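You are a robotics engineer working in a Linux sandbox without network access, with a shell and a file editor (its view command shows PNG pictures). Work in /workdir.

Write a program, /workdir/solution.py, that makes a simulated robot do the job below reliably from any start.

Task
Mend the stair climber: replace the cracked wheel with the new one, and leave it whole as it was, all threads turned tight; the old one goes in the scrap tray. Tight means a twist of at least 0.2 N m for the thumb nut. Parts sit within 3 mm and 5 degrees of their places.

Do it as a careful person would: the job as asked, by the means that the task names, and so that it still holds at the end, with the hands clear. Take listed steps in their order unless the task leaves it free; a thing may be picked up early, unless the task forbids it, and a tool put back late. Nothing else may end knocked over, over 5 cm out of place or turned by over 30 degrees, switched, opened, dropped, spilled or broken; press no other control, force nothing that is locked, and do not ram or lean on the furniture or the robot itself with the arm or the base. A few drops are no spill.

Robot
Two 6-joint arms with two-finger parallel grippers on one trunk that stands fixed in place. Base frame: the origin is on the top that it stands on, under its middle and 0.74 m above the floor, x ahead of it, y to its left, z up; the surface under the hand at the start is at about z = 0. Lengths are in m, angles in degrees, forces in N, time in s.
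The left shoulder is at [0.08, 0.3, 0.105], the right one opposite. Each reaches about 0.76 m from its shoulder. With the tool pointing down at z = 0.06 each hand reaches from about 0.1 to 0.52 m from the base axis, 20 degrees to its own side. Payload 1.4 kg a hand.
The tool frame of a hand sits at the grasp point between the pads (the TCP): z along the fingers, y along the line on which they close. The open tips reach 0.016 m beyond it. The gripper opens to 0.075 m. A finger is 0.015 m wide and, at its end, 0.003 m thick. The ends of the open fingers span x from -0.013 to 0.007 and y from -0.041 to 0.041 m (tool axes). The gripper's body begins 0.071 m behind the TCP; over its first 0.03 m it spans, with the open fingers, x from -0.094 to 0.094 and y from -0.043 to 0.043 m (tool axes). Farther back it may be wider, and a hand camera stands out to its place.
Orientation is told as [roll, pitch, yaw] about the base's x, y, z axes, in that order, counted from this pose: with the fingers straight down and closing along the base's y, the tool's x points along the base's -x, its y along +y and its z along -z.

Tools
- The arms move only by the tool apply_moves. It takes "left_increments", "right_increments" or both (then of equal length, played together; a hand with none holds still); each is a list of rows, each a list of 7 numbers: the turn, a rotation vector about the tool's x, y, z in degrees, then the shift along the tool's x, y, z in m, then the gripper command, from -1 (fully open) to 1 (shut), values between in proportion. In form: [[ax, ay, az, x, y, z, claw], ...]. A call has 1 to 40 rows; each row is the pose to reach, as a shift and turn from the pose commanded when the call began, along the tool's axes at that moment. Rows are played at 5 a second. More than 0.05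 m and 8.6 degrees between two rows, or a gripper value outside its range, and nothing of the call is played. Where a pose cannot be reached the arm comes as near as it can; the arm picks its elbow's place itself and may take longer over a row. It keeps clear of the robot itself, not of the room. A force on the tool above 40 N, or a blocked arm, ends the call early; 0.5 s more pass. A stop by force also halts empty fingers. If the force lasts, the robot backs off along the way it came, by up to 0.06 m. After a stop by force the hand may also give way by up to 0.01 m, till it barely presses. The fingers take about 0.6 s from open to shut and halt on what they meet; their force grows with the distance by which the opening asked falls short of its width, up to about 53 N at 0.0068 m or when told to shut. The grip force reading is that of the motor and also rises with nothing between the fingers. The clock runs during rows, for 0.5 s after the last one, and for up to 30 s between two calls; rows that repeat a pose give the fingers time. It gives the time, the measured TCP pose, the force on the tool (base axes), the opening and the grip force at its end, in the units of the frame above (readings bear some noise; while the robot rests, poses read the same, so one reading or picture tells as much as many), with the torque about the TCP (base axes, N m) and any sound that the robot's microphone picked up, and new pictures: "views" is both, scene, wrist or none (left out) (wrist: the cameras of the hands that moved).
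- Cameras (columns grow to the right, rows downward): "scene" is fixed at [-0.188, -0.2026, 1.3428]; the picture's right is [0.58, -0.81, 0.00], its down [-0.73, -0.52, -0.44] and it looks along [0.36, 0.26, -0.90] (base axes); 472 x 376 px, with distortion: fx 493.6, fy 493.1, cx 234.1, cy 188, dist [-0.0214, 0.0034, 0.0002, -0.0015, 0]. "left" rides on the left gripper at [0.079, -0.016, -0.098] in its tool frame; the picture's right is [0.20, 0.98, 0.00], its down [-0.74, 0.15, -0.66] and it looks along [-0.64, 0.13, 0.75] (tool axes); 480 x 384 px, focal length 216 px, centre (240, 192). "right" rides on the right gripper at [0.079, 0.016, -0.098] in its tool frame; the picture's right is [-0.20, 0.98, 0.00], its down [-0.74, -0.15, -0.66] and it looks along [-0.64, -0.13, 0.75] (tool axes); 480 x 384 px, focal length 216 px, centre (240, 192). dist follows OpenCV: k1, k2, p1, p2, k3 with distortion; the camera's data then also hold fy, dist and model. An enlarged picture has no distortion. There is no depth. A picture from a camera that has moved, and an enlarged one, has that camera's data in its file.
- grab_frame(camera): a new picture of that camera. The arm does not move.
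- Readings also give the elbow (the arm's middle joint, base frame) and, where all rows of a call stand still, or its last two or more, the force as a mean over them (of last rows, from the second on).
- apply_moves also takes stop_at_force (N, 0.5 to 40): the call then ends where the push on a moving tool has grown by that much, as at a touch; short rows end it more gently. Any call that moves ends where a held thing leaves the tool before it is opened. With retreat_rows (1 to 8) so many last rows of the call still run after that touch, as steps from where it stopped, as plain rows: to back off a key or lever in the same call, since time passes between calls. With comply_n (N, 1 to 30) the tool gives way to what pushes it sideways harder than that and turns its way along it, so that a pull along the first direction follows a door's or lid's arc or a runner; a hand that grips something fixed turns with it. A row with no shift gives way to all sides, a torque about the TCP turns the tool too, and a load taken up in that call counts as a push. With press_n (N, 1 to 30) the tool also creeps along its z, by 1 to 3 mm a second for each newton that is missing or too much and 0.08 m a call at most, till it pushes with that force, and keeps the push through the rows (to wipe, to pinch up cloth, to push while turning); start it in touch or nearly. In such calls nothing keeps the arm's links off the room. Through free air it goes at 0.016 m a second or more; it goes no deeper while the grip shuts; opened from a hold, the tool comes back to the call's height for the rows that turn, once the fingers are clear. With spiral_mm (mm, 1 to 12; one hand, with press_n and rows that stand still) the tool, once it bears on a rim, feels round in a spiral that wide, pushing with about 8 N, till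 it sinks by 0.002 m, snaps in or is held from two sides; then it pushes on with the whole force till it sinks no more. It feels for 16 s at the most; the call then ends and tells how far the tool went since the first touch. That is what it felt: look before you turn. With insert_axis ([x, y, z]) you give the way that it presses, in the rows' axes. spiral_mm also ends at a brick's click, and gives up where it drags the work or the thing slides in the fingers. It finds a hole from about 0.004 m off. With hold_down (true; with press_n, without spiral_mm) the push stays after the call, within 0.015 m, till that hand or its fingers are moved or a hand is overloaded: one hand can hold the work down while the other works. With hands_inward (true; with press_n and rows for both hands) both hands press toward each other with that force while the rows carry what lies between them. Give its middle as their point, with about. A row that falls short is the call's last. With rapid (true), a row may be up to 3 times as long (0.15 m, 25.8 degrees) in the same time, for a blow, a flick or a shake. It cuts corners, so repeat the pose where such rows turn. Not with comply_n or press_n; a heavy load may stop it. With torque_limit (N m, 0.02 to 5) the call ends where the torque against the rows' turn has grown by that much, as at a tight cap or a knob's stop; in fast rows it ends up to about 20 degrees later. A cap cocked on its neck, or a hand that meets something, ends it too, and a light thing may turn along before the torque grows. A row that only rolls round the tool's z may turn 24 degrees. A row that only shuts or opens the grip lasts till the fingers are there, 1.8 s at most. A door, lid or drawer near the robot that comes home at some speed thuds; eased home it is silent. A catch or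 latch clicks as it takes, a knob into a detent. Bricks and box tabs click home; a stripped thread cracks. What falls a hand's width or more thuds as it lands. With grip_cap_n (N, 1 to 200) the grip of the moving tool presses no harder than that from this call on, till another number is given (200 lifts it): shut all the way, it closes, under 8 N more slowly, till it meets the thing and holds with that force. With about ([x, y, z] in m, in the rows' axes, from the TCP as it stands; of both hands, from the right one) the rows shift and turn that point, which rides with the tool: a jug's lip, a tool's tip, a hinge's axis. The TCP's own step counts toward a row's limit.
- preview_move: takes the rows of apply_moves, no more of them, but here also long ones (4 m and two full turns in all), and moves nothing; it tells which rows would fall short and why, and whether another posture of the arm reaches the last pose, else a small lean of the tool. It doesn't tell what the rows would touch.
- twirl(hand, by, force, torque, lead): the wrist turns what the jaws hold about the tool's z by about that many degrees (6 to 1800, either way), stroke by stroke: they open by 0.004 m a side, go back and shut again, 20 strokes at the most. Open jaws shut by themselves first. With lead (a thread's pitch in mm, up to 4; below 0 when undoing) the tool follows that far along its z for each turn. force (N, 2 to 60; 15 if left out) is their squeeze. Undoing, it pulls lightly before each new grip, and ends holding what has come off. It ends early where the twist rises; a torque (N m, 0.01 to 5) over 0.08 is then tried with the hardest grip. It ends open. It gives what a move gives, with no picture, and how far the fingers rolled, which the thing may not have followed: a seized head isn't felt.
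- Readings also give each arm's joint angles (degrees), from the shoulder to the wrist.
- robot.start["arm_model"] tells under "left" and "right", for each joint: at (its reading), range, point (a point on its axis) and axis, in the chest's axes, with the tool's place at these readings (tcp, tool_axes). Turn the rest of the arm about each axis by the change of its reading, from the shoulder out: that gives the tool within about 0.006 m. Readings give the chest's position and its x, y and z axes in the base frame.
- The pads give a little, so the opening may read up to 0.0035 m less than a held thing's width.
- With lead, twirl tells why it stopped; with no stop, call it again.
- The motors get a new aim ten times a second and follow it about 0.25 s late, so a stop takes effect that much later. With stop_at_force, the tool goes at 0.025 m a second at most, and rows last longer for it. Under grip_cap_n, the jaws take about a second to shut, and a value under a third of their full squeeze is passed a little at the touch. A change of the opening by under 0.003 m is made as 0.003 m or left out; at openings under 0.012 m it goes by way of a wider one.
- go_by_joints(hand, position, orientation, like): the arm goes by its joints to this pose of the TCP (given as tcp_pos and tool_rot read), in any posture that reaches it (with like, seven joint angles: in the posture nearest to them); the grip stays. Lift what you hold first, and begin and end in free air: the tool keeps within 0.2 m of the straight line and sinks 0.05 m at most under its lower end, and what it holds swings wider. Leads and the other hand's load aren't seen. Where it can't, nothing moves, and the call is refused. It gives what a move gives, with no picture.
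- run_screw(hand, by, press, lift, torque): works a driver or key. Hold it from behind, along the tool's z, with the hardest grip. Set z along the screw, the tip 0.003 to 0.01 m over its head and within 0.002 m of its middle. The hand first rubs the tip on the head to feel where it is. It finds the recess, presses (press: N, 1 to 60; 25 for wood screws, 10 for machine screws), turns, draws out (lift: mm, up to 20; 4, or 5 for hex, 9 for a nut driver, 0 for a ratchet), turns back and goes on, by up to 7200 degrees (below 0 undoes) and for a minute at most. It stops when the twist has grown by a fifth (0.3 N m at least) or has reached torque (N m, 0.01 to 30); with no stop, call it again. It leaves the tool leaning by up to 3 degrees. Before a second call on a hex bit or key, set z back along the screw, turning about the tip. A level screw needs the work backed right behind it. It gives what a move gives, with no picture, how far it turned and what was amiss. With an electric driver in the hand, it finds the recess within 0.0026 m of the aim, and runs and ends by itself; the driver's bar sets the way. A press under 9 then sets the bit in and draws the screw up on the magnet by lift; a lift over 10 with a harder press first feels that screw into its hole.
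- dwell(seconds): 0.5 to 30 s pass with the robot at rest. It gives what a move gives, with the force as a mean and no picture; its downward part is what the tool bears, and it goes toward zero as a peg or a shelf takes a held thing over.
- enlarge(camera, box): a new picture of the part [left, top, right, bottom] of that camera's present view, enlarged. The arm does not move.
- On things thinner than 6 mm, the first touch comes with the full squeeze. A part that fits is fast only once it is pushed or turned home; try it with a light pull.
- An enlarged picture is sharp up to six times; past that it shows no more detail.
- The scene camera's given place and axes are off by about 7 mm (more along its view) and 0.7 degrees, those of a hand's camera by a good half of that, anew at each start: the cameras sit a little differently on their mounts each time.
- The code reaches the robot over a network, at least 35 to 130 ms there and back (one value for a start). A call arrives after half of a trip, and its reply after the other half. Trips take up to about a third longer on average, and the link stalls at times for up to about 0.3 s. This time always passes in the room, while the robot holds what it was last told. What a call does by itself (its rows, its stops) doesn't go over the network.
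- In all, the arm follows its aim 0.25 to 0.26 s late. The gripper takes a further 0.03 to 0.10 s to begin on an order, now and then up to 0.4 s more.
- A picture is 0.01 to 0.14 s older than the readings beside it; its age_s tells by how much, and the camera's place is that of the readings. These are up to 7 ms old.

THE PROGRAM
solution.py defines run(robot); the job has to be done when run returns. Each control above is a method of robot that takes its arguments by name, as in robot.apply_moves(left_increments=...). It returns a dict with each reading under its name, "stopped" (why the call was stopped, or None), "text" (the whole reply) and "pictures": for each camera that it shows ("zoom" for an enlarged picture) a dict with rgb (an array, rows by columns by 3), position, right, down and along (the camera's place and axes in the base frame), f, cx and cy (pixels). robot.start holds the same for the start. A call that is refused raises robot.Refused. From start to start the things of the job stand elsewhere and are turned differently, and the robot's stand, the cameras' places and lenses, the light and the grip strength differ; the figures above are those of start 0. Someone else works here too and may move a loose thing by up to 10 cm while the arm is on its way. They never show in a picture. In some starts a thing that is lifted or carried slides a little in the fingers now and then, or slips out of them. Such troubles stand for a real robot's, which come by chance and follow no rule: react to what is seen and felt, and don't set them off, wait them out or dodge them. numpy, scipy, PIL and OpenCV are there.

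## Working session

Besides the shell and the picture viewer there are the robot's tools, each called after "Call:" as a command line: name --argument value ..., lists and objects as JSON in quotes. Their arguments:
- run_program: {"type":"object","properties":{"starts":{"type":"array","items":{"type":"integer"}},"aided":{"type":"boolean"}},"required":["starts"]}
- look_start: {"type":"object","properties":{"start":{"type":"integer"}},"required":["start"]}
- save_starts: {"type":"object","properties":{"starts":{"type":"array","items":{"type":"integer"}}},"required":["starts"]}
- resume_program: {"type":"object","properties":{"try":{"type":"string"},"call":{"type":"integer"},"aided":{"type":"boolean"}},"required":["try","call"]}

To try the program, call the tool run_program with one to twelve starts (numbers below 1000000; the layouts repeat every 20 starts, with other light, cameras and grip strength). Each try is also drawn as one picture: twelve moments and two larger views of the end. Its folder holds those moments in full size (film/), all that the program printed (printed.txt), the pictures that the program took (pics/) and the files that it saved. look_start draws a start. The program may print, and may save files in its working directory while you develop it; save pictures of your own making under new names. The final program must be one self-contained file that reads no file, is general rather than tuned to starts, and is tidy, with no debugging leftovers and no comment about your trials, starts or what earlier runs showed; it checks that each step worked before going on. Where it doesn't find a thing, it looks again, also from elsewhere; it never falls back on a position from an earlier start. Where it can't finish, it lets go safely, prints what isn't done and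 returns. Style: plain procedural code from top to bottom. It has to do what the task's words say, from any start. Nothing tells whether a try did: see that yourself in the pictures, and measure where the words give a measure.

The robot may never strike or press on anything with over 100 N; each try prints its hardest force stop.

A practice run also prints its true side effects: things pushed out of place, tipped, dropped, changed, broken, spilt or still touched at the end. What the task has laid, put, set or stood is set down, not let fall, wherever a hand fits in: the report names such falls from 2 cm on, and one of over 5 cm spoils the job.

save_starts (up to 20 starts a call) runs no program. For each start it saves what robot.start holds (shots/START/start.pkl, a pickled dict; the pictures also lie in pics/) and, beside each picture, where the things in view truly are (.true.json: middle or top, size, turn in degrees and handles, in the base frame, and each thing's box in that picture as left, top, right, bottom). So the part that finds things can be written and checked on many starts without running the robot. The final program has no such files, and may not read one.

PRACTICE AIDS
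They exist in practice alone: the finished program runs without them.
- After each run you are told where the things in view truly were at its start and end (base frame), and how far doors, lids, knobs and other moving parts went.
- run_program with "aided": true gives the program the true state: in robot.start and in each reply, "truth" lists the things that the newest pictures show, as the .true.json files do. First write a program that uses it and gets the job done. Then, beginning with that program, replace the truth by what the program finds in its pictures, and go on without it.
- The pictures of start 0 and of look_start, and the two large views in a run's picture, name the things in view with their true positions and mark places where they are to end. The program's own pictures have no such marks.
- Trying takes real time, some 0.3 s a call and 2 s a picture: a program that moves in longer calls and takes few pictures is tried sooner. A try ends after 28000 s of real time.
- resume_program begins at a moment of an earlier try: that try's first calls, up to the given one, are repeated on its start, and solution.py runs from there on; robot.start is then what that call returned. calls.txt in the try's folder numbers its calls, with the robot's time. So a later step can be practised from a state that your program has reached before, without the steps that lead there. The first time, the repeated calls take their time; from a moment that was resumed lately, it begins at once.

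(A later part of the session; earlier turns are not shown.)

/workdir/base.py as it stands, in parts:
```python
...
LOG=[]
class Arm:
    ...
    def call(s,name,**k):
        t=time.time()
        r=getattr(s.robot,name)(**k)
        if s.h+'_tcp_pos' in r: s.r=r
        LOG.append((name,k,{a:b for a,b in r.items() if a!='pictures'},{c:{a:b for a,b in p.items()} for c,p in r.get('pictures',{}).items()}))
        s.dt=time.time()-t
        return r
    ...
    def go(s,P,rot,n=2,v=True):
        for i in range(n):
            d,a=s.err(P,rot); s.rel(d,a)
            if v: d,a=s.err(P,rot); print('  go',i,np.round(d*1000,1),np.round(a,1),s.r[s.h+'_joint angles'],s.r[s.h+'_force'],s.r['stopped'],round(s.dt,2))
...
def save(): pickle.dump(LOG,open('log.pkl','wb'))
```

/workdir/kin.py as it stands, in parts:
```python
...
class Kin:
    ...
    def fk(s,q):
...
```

View /workdir/tmp/m.png

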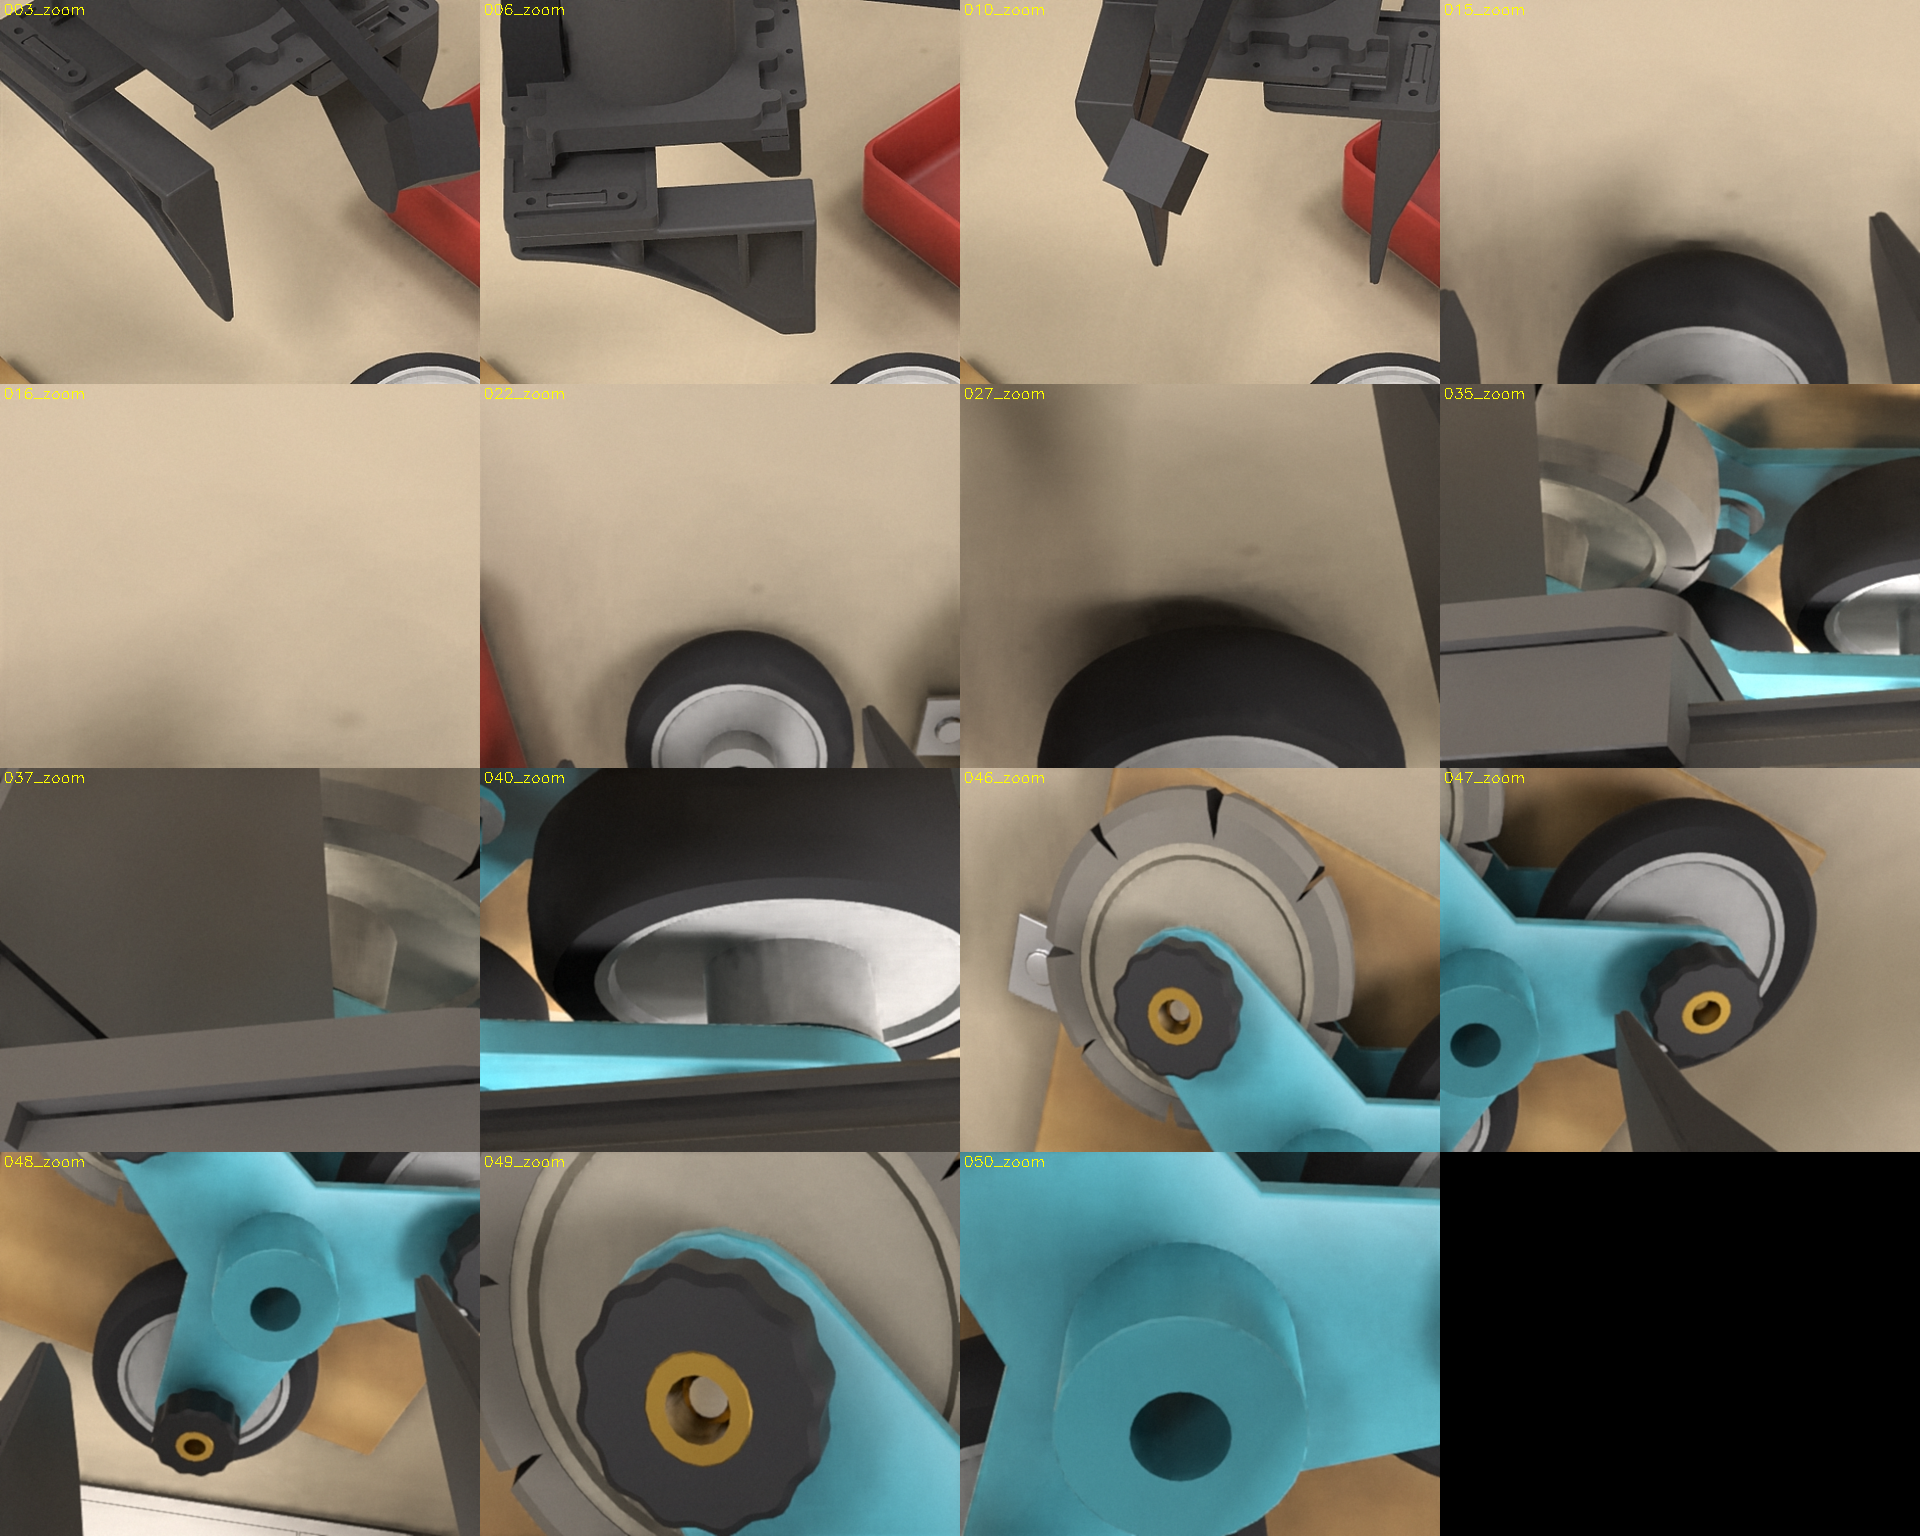

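```bash
cd /workdir; cat > ba.py <<'E'
import pickle,numpy as np,cv2
from scipy.spatial.transform import Rotation as Rot
from scipy.optimize import least_squares
from scipy.ndimage import map_coordinates
np.set_printoptions(precision=2,suppress=True,linewidth=200)
def pics(run):
    L=pickle.load(open(f'runs/{run}/log.pkl','rb')); o=[]
    last=None
    for i,(n,kw,r,p) in enumerate(L):
        if 'right_tcp_pos' in r: last=r
        for c,v in p.items():
            v=dict(v); v['r']=last; v['kw']=kw; v['i']=i+1; v['cam']=kw.get('camera'); o.append(v)
    return o
def proj(v,X):
    d=(X-v['C'])@v['M'].T
    return np.stack([v['cx']-.5+v['f']*d[...,0]/d[...,2],v['cy']-.5+v['f']*d[...,1]/d[...,2]],-1)
def mk(v):
    v['C']=np.array(v['position'],float); v['M']=Rot.from_matrix(np.array([v['right'],v['down'],v['along']])).as_matrix(); return v
def ortho(v,z,c,half,res=0.0001):
    g=np.arange(-half,half,res); Y,X=np.meshgrid(-g,-g)
    uv=proj(v,np.stack([X+c[0],Y+c[1],X*0+z],-1)).astype(np.float32)
    return cv2.remap(v['rgb'],uv[...,0],uv[...,1],cv2.INTER_LINEAR)
E
cat > t.py <<'E'
from ba import *
P=[mk(v) for v in pics('005_start4') if v['cam']=='right']
c=np.array([0.335,-0.09,0])
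st=np.array([[np.cos(a)*.054,np.sin(a)*.054,0.0855] for a in np.radians([0,120,240])])+c
out=[]
for v in P:
    if v['f']<300 : continue
    im=v['rgb'].astype(float)
    R,G,B=im.transpose(2,0,1)
    m=((R-B)>0.55*R)&(R>70)
    n,lab,stt,cen=cv2.connectedComponentsWithStats(m.astype(np.uint8))
    print(v['i'],v['f'],proj(v,st).ravel(),[ (np.round(cen[i]),stt[i,4]) for i in range(1,n) if stt[i,4]>60])
E
python3 t.py
```

```text
8 432.8 [204.73 363.71 386.23 251.01 153.39 150.36] [(array([177., 151.]), np.int32(585)), (array([413., 255.]), np.int32(438)), (array([223., 371.]), np.int32(232))]
14 432.8 [192.96 345.65 383.01 223.82 133.47 110.4 ] [(array([159., 111.]), np.int32(684)), (array([411., 227.]), np.int32(510)), (array([212., 352.]), np.int32(268))]
20 432.8 [266.53 361.51 373.17 149.71  86.87 211.66] [(array([401., 141.]), np.int32(824)), (array([ 99., 204.]), np.int32(635)), (array([281., 366.]), np.int32(308))]
26 432.8 [101.45 288.95 325.27 348.26 302.12 107.39] [(array([311., 140.]), np.int32(742)), (array([122., 315.]), np.int32(112))]
32 432.8 [346.07 328.13 268.41  86.29 113.93 303.02] [(array([280.,  55.]), np.int32(1097)), (array([115., 292.]), np.int32(342)), (array([354., 327.]), np.int32(196))]
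38 649.2 [271.67 487.06 546.34 363.27 242.19 246.11] [(array([275., 256.]), np.int32(1173))]
101 865.7 [270.45 486.08 633.32 316.2  220.15 162.73] [(array([255., 177.]), np.int32(2059))]
104 865.7 [270.79 486.75 633.52 316.93 220.54 163.72] [(array([255., 177.]), np.int32(2191))]
```

```bash
cd /workdir; cat > t.py <<'E'
from ba import *
P={v['i']:mk(v) for v in pics('005_start4') if v['cam']=='right'}
c=np.array([0.335,-0.09,0])
st=np.array([[np.cos(a)*.054,np.sin(a)*.054,0.0855] for a in np.radians([0,120,240])])+c
obs={8:[[223,371],[413,255],[177,151]],14:[[212,352],[411,227],[159,111]],20:[[281,366],[401,141],[99,204]]}
out=[]
for i,o in obs.items():
    v=P[i]; C0,M0=v['C'].copy(),v['M'].copy()
    def f(x):
        v['C']=C0+x[:3]/1000; v['M']=M0@Rot.from_rotvec(x[3:],degrees=True).as_matrix().T
        return np.r_[(proj(v,st)-o).ravel(),x*0.01]
    x=least_squares(f,np.zeros(6)).x; print(x,f(x))
    for z in (0.071,0.052):
        im=ortho(v,z,c,0.1,0.00025).copy()
        for k in range(0,800,40):
            im[k,::4]=255; im[::4,k]=255
        out.append(im)
cv2.imwrite('tmp/m.png',np.vstack([np.hstack(out[0:2]),np.hstack(out[4:6])])[:,:,::-1])
E
python3 t.py
```

```text
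[ 7.45 -0.44 -1.25 -2.39  1.44 -0.51] [-0.   -0.    0.    0.   -0.    0.    0.07 -0.   -0.01 -0.02  0.01 -0.01]
[ 6.17 -3.51 -2.53 -1.43  0.93 -0.37] [ 0.   -0.   -0.    0.   -0.   -0.    0.06 -0.04 -0.03 -0.01  0.01 -0.  ]
[ 6.94 -5.79 -3.2  -0.53  1.78  0.31] [ 0.   -0.   -0.    0.   -0.   -0.    0.07 -0.06 -0.03 -0.01  0.02  0.  ]
```

View /workdir/tmp/m.png

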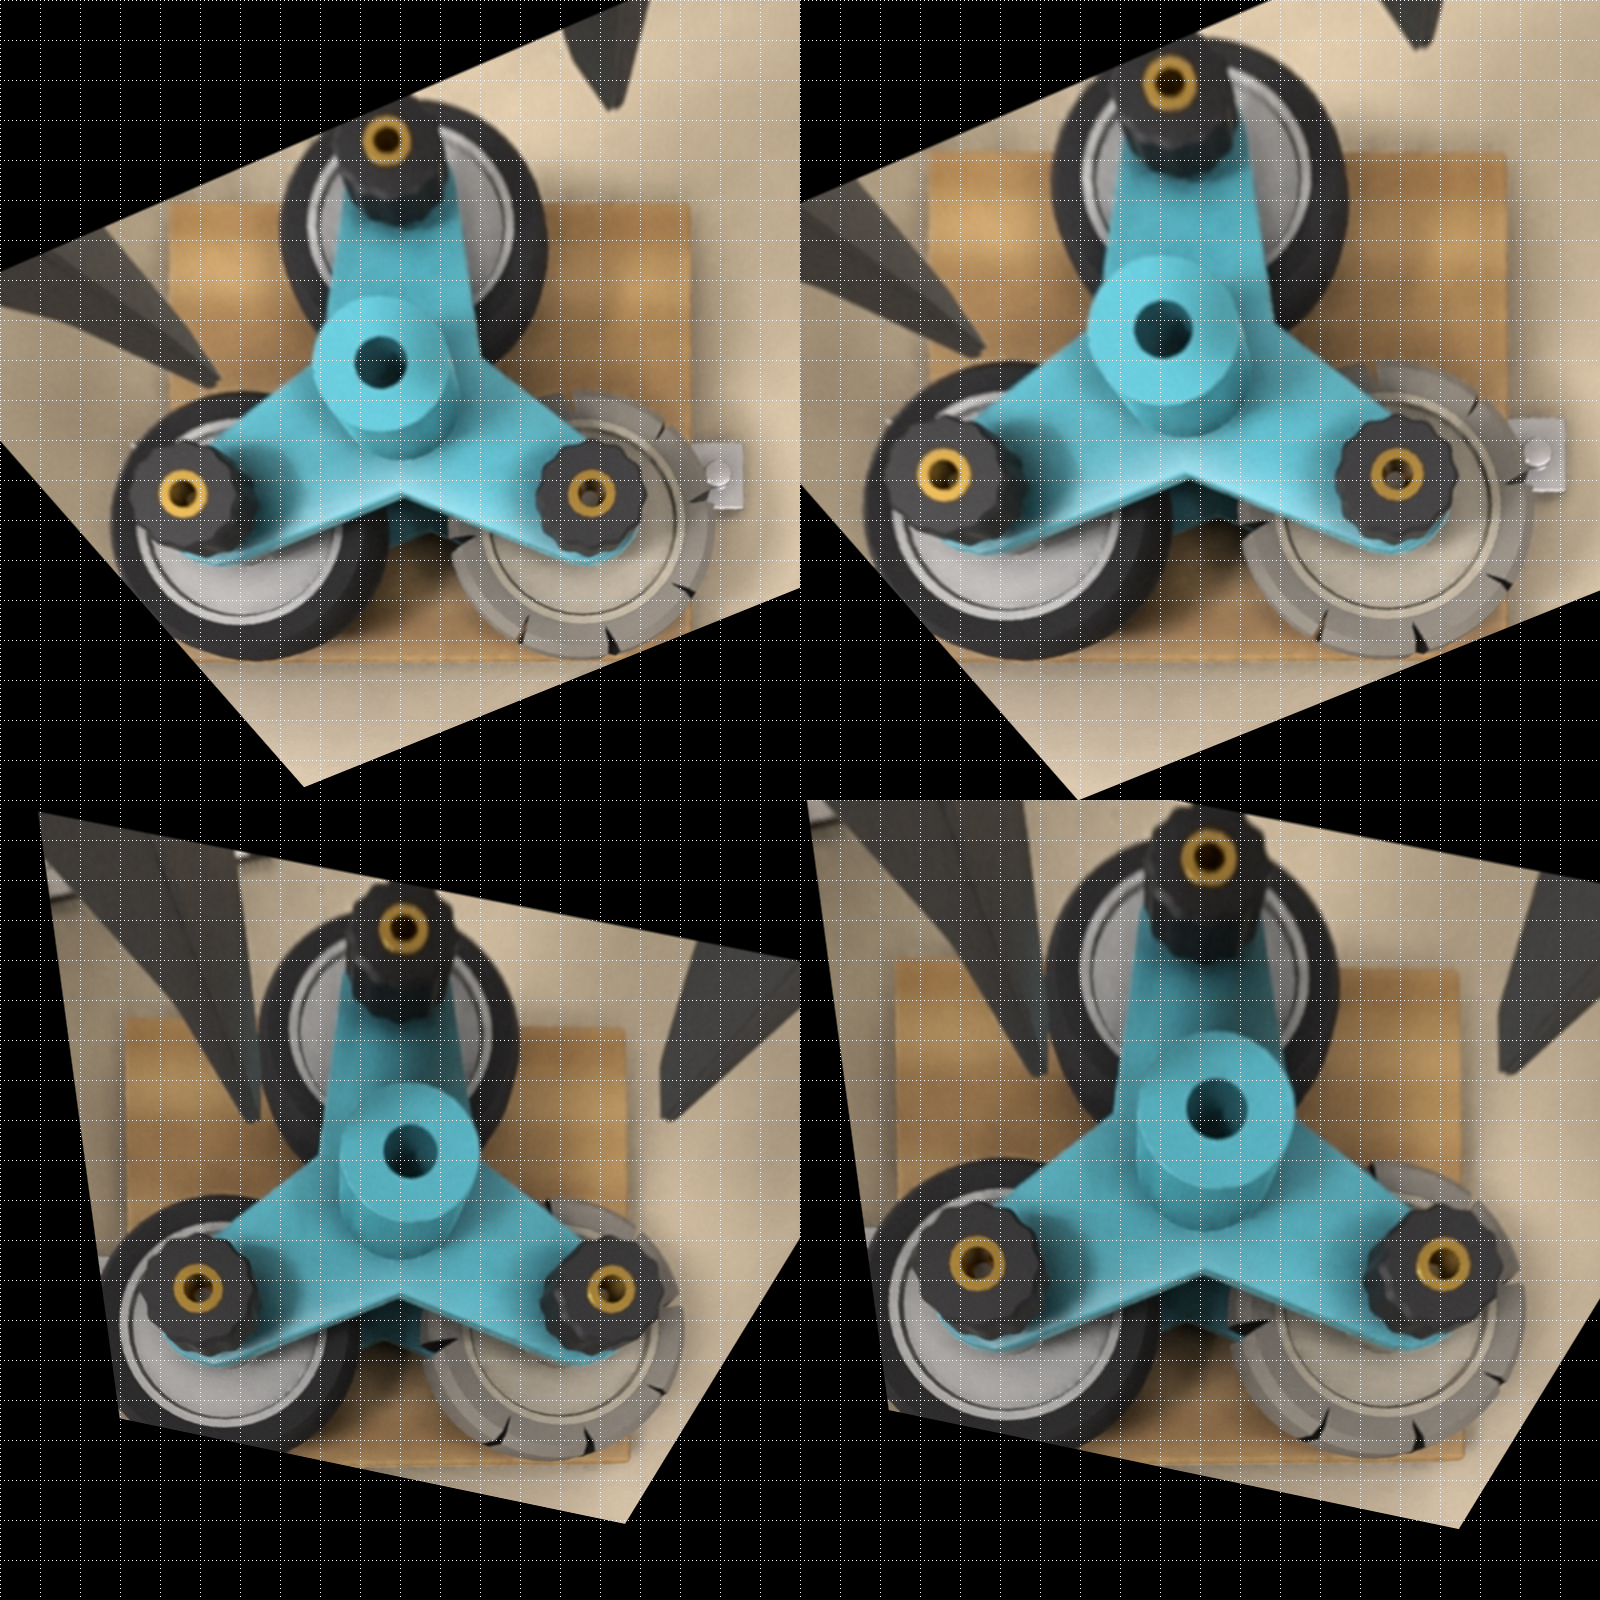

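```bash
cd /workdir; cat >> ba.py <<'E'
UP=np.array([0,0,1.])
def chans(v):
    im=cv2.GaussianBlur(v['rgb'].astype(np.float32),(0,0),0.8)
    R,G,B=im.transpose(2,0,1); L=(R+G+B)/3
    v['ch']=np.stack([L,-L,(G+B)/2-R,R-B])
def circ(c,r,ch,n=36,inward=False):
    a=np.arange(n)*2*np.pi/n+0.05; N=np.stack([np.cos(a),np.sin(a),0*a],1)
    return np.c_[np.array(c)+r*N,np.cross(UP,N),N,np.full(n,ch)]
def line(a,b,ch,n=12):
    a=np.array(a);b=np.array(b); T=(b-a)/np.linalg.norm(b-a); t=(np.arange(n)+.5)/n
    return np.c_[a+t[:,None]*(b-a),np.tile(T,(n,1)),np.tile(np.cross(T,UP),(n,1)),np.full(n,ch)]
def hidden(P,C,cyl):
    cyl=np.array(cyl); d=C-P
    t0=np.clip((cyl[None,:,3]-P[:,2,None])/d[:,2,None],0,1); t1=np.clip((cyl[None,:,4]-P[:,2,None])/d[:,2,None],0,1)
    o=cyl[None,:,:2]-P[:,None,:2]
    t=np.clip((o*d[:,None,:2]).sum(-1)/(d[:,:2]**2).sum(-1)[:,None],t0,t1)
    dist=np.linalg.norm(o-t[...,None]*d[:,None,:2],axis=-1)
    return ((dist<cyl[None,:,2])&(cyl[None,:,4]>P[:,2,None]+0.001)).any(1)
def hits(v,E,reach):
    uv=proj(v,E[:,:3]); t=proj(v,E[:,:3]+1e-4*E[:,3:6])-uv; t/=np.linalg.norm(t,axis=1)[:,None]
    n=np.c_[t[:,1],-t[:,0]]; n*=np.sign(((proj(v,E[:,:3]+1e-4*E[:,6:9])-uv)*n).sum(1))[:,None]
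    s=np.arange(-reach-2,reach+3)
    g=uv[:,None,None]+s[None,:,None,None]*n[:,None,None]+np.array([-1.5,0,1.5])[None,None,:,None]*t[:,None,None]
    pr=map_coordinates(v['ch'],[np.broadcast_to(E[:,9,None,None],g.shape[:3]),g[...,1],g[...,0]],order=1,mode='nearest').mean(2)
    gr=(pr[:,:-2]-pr[:,2:])/2
    k=1+np.argmax(gr[:,1:-1]*np.exp(-.5*(s[2:-2]/reach)**2),1); i=np.arange(len(E))
    a,b,c=gr[i,k-1],gr[i,k],gr[i,k+1]
    off=s[1:-1][k]+0.5*(a-c)/np.minimum(a-2*b+c,-1e-6)
    h,w=v['rgb'].shape[:2]
    ok=(b>3)&(b>=a)&(b>=c)&(uv[:,0]>3)&(uv[:,0]<w-4)&(uv[:,1]>3)&(uv[:,1]<h-4)
    return uv+off[:,None]*n,n,ok
def rz(a): return Rot.from_euler('z',a,degrees=True).as_matrix()
E
cat > t.py <<'E'
from ba import *
V=[mk(v) for v in pics('005_start4') if v['cam']=='right' and v['i'] not in (100,103,104,101)]
V6=[mk(v) for v in pics('006_start4') if v['cam']=='right' and v['i']>=41]
c=np.array([0.335,-0.09,0])
par=dict(rc=23.5,w=13.5,zb=66,rboss=15,rhole=5.5,zboss=93,rbr=5.5,zbr=85.5,rrim=29,zrim=52,bx0=-65,bx1=80,by=85,zbo=18,rt=13.5)
fix=('zbo',)
keys=[k for k in par if k not in fix]
def model(p,C):
    p={k:v/1000 for k,v in p.items()}; E=[];G=[]
    def add(e,g): E.append(e); G.extend([g]*len(e))
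    for k in range(3):
        R=rz(120*k); s=c+R@[.054,0,0]
        a=np.array([p['rc']*.5,-p['rc']*.866,0.071]); b=np.array([.054,-p['w'],.071])
        m=np.array([1,-1,1])
        for e in (line(c+R@a,c+R@b,2),line(c+R@(b*m),c+R@(a*m),2)):
            e[((C-e[:,:3])*e[:,6:9]).sum(1)>0,2]=p['zb']; add(e,0)
        e=circ(s+[0,0,.071],p['rt'],2,24); e=e[e[:,6:9]@R[:,0]>0.2]
        e[((C-e[:,:3])*e[:,6:9]).sum(1)>0,2]=p['zb']; add(e,0)
        add(circ(s+[0,0,p['zbr']],p['rbr'],3,20),1)
        if k<2: add(circ(s+[0,0,p['zrim']],p['rrim'],0,48),2)
    add(circ(c+[0,0,p['zboss']],p['rhole'],1,20),1)
    e=circ(c+[0,0,p['zboss']],p['rboss'],2,36); add(e,4)
    q=[c+[p['bx0'],-p['by'],p['zbo']],c+[p['bx1'],-p['by'],p['zbo']],c+[p['bx1'],p['by'],p['zbo']],c+[p['bx0'],p['by'],p['zbo']]]
    for k in range(4):
        e=line(q[k],q[(k+1)%4],3,24); e[((C-e[:,:3])*e[:,6:9]).sum(1)>0,2]=0; add(e,3)
    return np.vstack(E),np.array(G)
def vis(E,G,C):
    S=[c+rz(120*k)@[.054,0,0] for k in range(3)]
    nuts=[[*s[:2],.0137,.071,.0855] for s in S]+[[*c[:2],.016,.071,.093]]
    arms=[[*(c+(s-c)*t)[:2],.0235-.009*t,.066,.071] for s in S for t in np.linspace(0,1,7)]+[[*s[:2],.013,.05,.066] for s in S]
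    wh=[[*s[:2],.039,.027,.05] for s in S]
    h=np.where(G==1,False,hidden(E[:,:3],C,nuts))
    h|=((G==2)|(G==3))&hidden(E[:,:3],C,arms); h|=(G==3)&hidden(E[:,:3],C,wh)
    return ~h&(G!=4)
def setx(v,x): v['C']=v['C0']+x[:3]/1000; v['M']=v['M0']@Rot.from_rotvec(x[3:],degrees=True).as_matrix().T
VV=V+V6[:1]
for v in VV+V6:
    chans(v); v['C0'],v['M0']=v['C'].copy(),v['M'].copy(); v['x']=np.array([7,-3,-2,-1.4,1.3,0]); setx(v,v['x'])
def match(v,reach):
    E,G=model(par,v['C']); m=vis(E,G,v['C']); t,n,ok=hits(v,E,reach); v['m']=(m&ok,t,n,v['C'].copy())
def res(v,p):
    m,t,n,C=v['m']; E,G=model(p,C)
    return ((proj(v,E[m,:3])-t[m])*n[m]).sum(1)
for v in VV:
    for reach in (12,8,5,4,3,3):
        match(v,max(3,int(reach*v['f']/432)))
        def f(x): setx(v,x); return res(v,par)
        v['x']=least_squares(f,v['x'],loss='cauchy',f_scale=reach/6).x; r=f(v['x'])
    print(v['i'],v['f'],v['x'],len(r),np.median(abs(r)))
for it in range(3):
    for v in VV: match(v,3)
    def f(z):
        p=dict(par); p.update(zip(keys,z[:len(keys)])); o=[]
        for v,x in zip(VV,z[len(keys):].reshape(-1,6)): setx(v,x); o.append(res(v,p))
        return np.concatenate(o)
    z=np.r_[[par[k] for k in keys],np.concatenate([v['x'] for v in VV])]
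    z=least_squares(f,z,loss='cauchy',f_scale=.4,max_nfev=8).x; r=f(z); par.update(zip(keys,z))
    for v,x in zip(VV,z[len(keys):].reshape(-1,6)): v['x']=x
    print({k:round(float(x),2) for k,x in par.items()},np.median(abs(r)))
out=[]
for v in VV:
    print(v['i'],v['f'],v['x'],v['r']['right_joint angles'])
    E,G=model(par,v['C']); im=cv2.resize(v['rgb'],None,fx=2,fy=2); m=v['m'][0]
    for u,k,g in zip(proj(v,E[:,:3]),m,G):
        if k or g==4: cv2.circle(im,(int(u[0]*2+1),int(u[1]*2+1)),2,(255,0,0),-1)
    out.append(im)
cv2.imwrite('tmp/m.png',np.vstack([np.hstack([out[1],out[5]]),np.hstack([out[7],out[11]])])[:,:,::-1])
E
time python3 t.py
```

```text
7 216.4 [ 7.29  1.45 -0.83 -3.    1.43 -0.66] 218 0.23001337674727013
8 432.8 [ 7.37  1.28 -0.68 -2.94  1.47 -0.67] 191 0.232331266627703
13 216.4 [ 7.31  1.08 -0.93 -2.99  1.45 -0.67] 220 0.20712697913452235
14 432.8 [ 7.39  0.98 -0.79 -2.96  1.49 -0.69] 180 0.267849834296528
19 216.4 [ 7.35  1.3  -3.56 -3.03  1.99 -0.35] 216 0.19352410442018878
20 432.8 [ 7.49  0.99 -3.42 -2.95  2.04 -0.35] 187 0.322889661077315
25 216.4 [ 4.48 -1.02  0.42 -3.35  1.24 -0.46] 191 0.21731363392319195
26 432.8 [ 4.5  -0.98  0.48 -3.33  1.3  -0.52] 156 0.3048205482042834
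31 216.4 [ 8.4  -1.2  -8.33 -2.83  2.19 -0.39] 189 0.15525214669386478
32 432.8 [ 8.27 -1.44 -8.3  -2.74  2.12 -0.4 ] 161 0.33930125122798277
37 216.4 [ 7.92  0.57  0.71 -2.97  2.31 -0.56] 198 0.21305223671284346
38 649.2 [11.61  3.75 -2.96 -3.88  2.95 -0.57] 64 0.1394526596782898
41 216.4 [ 0.14  5.13  2.36 -2.05  0.6   0.04] 182 0.37529728961714637
{'rc': 23.22, 'w': 13.94, 'zb': 67.54, 'rboss': 16.33, 'rhole': 5.67, 'zboss': 93.67, 'rbr': 5.48, 'zbr': 86.54, 'rrim': 28.22, 'zrim': 55.84, 'bx0': -65.11, 'bx1': 84.18, 'by': 85.3, 'zbo': 18.0, 'rt': 13.75} 0.1605877236064131
{'rc': 23.19, 'w': 13.98, 'zb': 67.68, 'rboss': 16.33, 'rhole': 5.67, 'zboss': 93.68, 'rbr': 5.49, 'zbr': 86.56, 'rrim': 28.17, 'zrim': 56.03, 'bx0': -65.1, 'bx1': 85.19, 'by': 85.28, 'zbo': 18.0, 'rt': 13.8} 0.15628496336242464
{'rc': 23.17, 'w': 13.99, 'zb': 67.7, 'rboss': 24195.93, 'rhole': 5.67, 'zboss': 93.6, 'rbr': 5.49, 'zbr': 86.54, 'rrim': 28.15, 'zrim': 56.09, 'bx0': -65.03, 'bx1': 85.37, 'by': 85.27, 'zbo': 18.0, 'rt': 13.82} 0.1566244974106956
7 216.4 [ 7.19  1.73  0.02 -3.03  1.41 -0.75] [36.7, 26.5, 0.0, 66.1, 86.5, 90.2, 2.5]
8 432.8 [ 7.2   1.2   0.33 -2.91  1.45 -0.71] [36.7, 26.5, 0.0, 66.1, 86.5, 90.2, 2.5]
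13 216.4 [ 7.21  1.19 -0.04 -2.99  1.43 -0.77] [36.9, 28.6, 0.0, 63.3, 86.4, 90.2, 2.4]
14 432.8 [ 7.1   0.83  0.24 -2.9   1.43 -0.74] [36.9, 28.6, 0.0, 63.3, 86.4, 90.2, 2.4]
19 216.4 [ 7.36  1.37 -2.93 -2.99  1.98 -0.45] [33.3, 24.5, 0.0, 74.7, 80.4, 90.1, 33.8]
20 432.8 [ 7.43  0.9  -2.42 -2.89  2.02 -0.37] [33.3, 24.5, 0.0, 74.7, 80.4, 90.1, 33.8]
25 216.4 [ 4.17 -0.58  1.19 -3.5   1.13 -0.48] [42.8, 22.7, 0.0, 77.4, 79.9, 90.1, -47.7]
26 432.8 [ 4.27 -0.7   1.49 -3.47  1.21 -0.54] [42.8, 22.7, 0.0, 77.4, 79.9, 90.1, -47.7]
31 216.4 [ 8.16 -1.59 -7.67 -2.69  2.08 -0.41] [30.4, 19.0, 0.0, 82.4, 78.7, 90.0, 71.0]
32 432.8 [ 8.08 -1.74 -7.3  -2.61  2.06 -0.36] [30.4, 19.0, 0.0, 82.4, 78.7, 90.0, 71.0]
37 216.4 [ 7.58  0.71  2.16 -3.07  2.24 -0.56] [33.7, 14.6, 0.0, 88.1, 77.2, 89.9, -2.0]
38 649.2 [ 7.91  1.22  1.14 -3.2   2.15 -0.55] [33.7, 14.6, 0.0, 88.1, 77.2, 89.9, -2.0]
41 216.4 [-1.04  5.19  2.67 -1.9   0.26 -0.3 ] [37.0, 27.3, 0.0, 70.7, 83.3, 89.8, 1.4]
real	0m38.291s
user	0m39.529s
sys	0m0.308s
```

View /workdir/tmp/m.png

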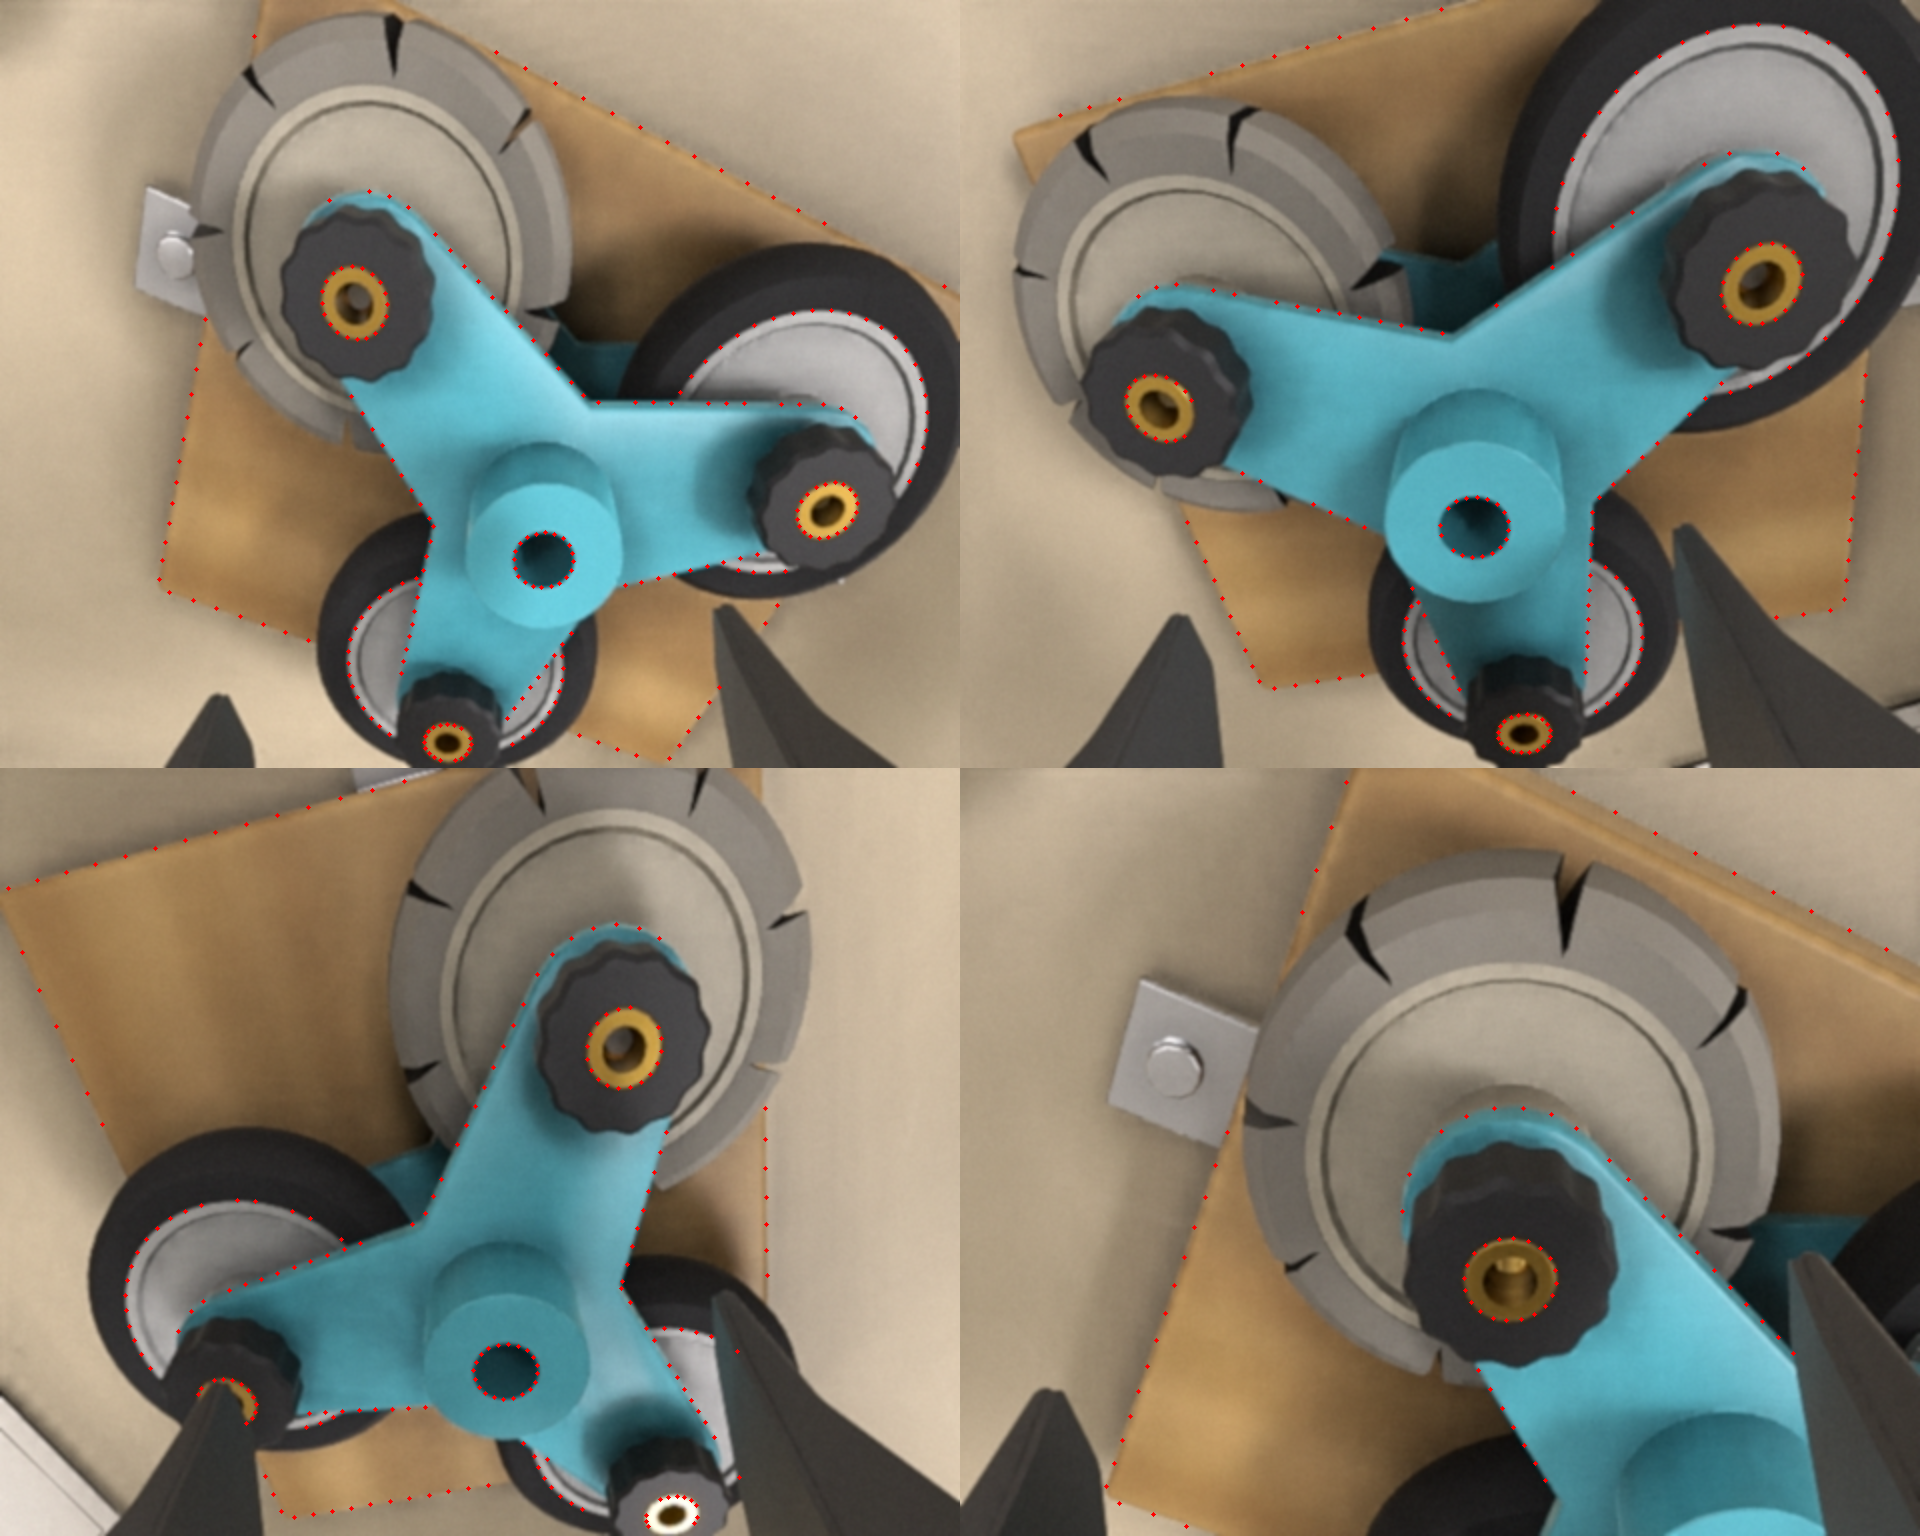

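```bash
cd /workdir; cat base.py kin.py > solution.py; cat >> solution.py <<'E'
def run(robot):
    h='right'
    a=Arm(robot,h); k=Kin(robot.start,h)
    a.go([0.33,-0.2,0.125],[0,0,20],2,0)
    def jm(dq,hold=0,tag=None):
        q=np.array(a.r[h+'_joint angles'])[J]
        p0,R0_,_=k.fk(q); p1,R1,_=k.fk(q+dq)
        row=[*map(float,Rot.from_matrix(R0_.T@R1).as_rotvec(degrees=True)),*map(float,R0_.T@(p1-p0)),-1.]
        a.call('apply_moves',**{h+'_increments':[row]*(1+hold)})
        LOG[-1][1]['dq']=dq; LOG[-1][1]['tag']=tag
    for j in range(6):
        e=np.eye(6)[j]
        st=0.2 if j<3 else 0.3
        jm(e*2,0,j)
        for i in range(14): jm(-e*st,2,j)
        for i in range(12): jm(e*st,2,j)
        a.call('dwell',seconds=5); LOG[-1][1]['dq']=e*0; LOG[-1][1]['tag']=j
        jm(-e*(2-2*st),0,j)
    save()
E
```

```text
(no output)
```

Call:
run_program --starts '[4,9]'

```text
start 4: the program ran to its end; ended at 227 s after 176 calls; force stops 0; side effects: none; picture: runs/007_start4/film.png
truly, at the start (base frame, m): wheel middle [0.275, -0.266, 0.02], turned 58.0 degrees; wheel middle [0.389, -0.09, 0.045], turned -90.0 degrees; wheel middle [0.308, -0.043, 0.045], turned -90.0 degrees; star plate middle [0.348, -0.09, 0.08], turned -90.0 degrees; thumb nut middle [0.389, -0.09, 0.078], turned -90.0 degrees; thumb nut middle [0.308, -0.043, 0.078], turned -90.0 degrees; thumb nut middle [0.308, -0.137, 0.078], turned -90.0 degrees; cracked wheel middle [0.308, -0.137, 0.045], turned -90.0 degrees; scrap tray top [0.33, -0.425, 0.004], turned -90.0 degrees; scrap tray middle [0.33, -0.425, 0.018], turned -90.0 degrees; stock carton middle [0.475, 0.475, 0.025], turned -91.0 degrees; stock carton middle [0.285, 0.475, 0.025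], turned -89.0 degrees; leaflet middle [0.59, -0.049, 0.133], turned -76.0 degrees; stock carton middle [0.665, 0.475, 0.025], turned -89.0 degrees; stock carton middle [0.475, -0.655, 0.025], turned -89.0 degrees; stock carton middle [0.285, -0.655, 0.025], turned -91.0 degrees
truly, at the end (base frame, m): wheel middle [0.275, -0.266, 0.02], turned 58.0 degrees; wheel middle [0.389, -0.09, 0.045], turned -90.0 degrees; wheel middle [0.308, -0.043, 0.045], turned -90.0 degrees; star plate middle [0.348, -0.09, 0.08], turned -90.0 degrees; thumb nut middle [0.389, -0.09, 0.078], turned -90.0 degrees; thumb nut middle [0.308, -0.043, 0.078], turned -90.0 degrees; thumb nut middle [0.308, -0.137, 0.078], turned -90.0 degrees; cracked wheel middle [0.308, -0.137, 0.045], turned -90.0 degrees; scrap tray top [0.33, -0.425, 0.004], turned -90.0 degrees; stock carton middle [0.475, 0.475, 0.025], turned -91.0 degrees; stock carton middle [0.285, 0.475, 0.025], turned -89.0 degrees; scrap tray middle [0.33, -0.425, 0.018], turned -90.0 degrees; leaflet middle [0.59, -0.049, 0.133], turned -76.0 degrees; stock carton middle [0.665, 0.475, 0.025], turned -89.0 degrees

start 9: the program ran to its end; ended at 233 s after 176 calls; force stops 0; side effects: none; picture: runs/007_start9/film.png
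truly, at the start (base frame, m): wheel middle [0.346, -0.271, 0.02], turned 69.0 degrees; wheel middle [0.339, -0.09, 0.045], turned -90.0 degrees; wheel middle [0.258, -0.043, 0.045], turned -90.0 degrees; star plate middle [0.298, -0.09, 0.08], turned -90.0 degrees; thumb nut middle [0.339, -0.09, 0.078], turned -90.0 degrees; thumb nut middle [0.258, -0.043, 0.078], turned -90.0 degrees; thumb nut middle [0.258, -0.137, 0.078], turned -90.0 degrees; cracked wheel middle [0.258, -0.137, 0.045], turned -90.0 degrees; stock carton middle [0.425, 0.475, 0.025], turned -91.0 degrees; scrap tray middle [0.28, -0.425, 0.018], turned -90.0 degrees; stock carton middle [0.235, 0.475, 0.025], turned -89.0 degrees; stock carton middle [0.615, 0.475, 0.025], turned -89.0 degrees; leaflet middle [0.57, -0.023, 0.133], turned -96.0 degrees; stock carton middle [0.425, -0.655, 0.025], turned -89.0 degrees; stock carton middle [0.235, -0.655, 0.025], turned -91.0 degrees; stock carton middle [0.615, -0.655, 0.025], turned -91.0 degrees
truly, at the end (base frame, m): wheel middle [0.346, -0.271, 0.02], turned 69.0 degrees; wheel middle [0.339, -0.09, 0.045], turned -90.0 degrees; wheel middle [0.258, -0.043, 0.045], turned -90.0 degrees; star plate middle [0.298, -0.09, 0.08], turned -90.0 degrees; thumb nut middle [0.339, -0.09, 0.078], turned -90.0 degrees; thumb nut middle [0.258, -0.043, 0.078], turned -90.0 degrees; thumb nut middle [0.258, -0.137, 0.078], turned -90.0 degrees; cracked wheel middle [0.258, -0.137, 0.045], turned -90.0 degrees; stock carton middle [0.425, 0.475, 0.025], turned -91.0 degrees; scrap tray middle [0.28, -0.425, 0.018], turned -90.0 degrees; stock carton middle [0.235, 0.475, 0.025], turned -89.0 degrees; leaflet middle [0.57, -0.023, 0.133], turned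 -96.0 degrees; stock carton middle [0.615, 0.475, 0.025], turned -89.0 degrees
```

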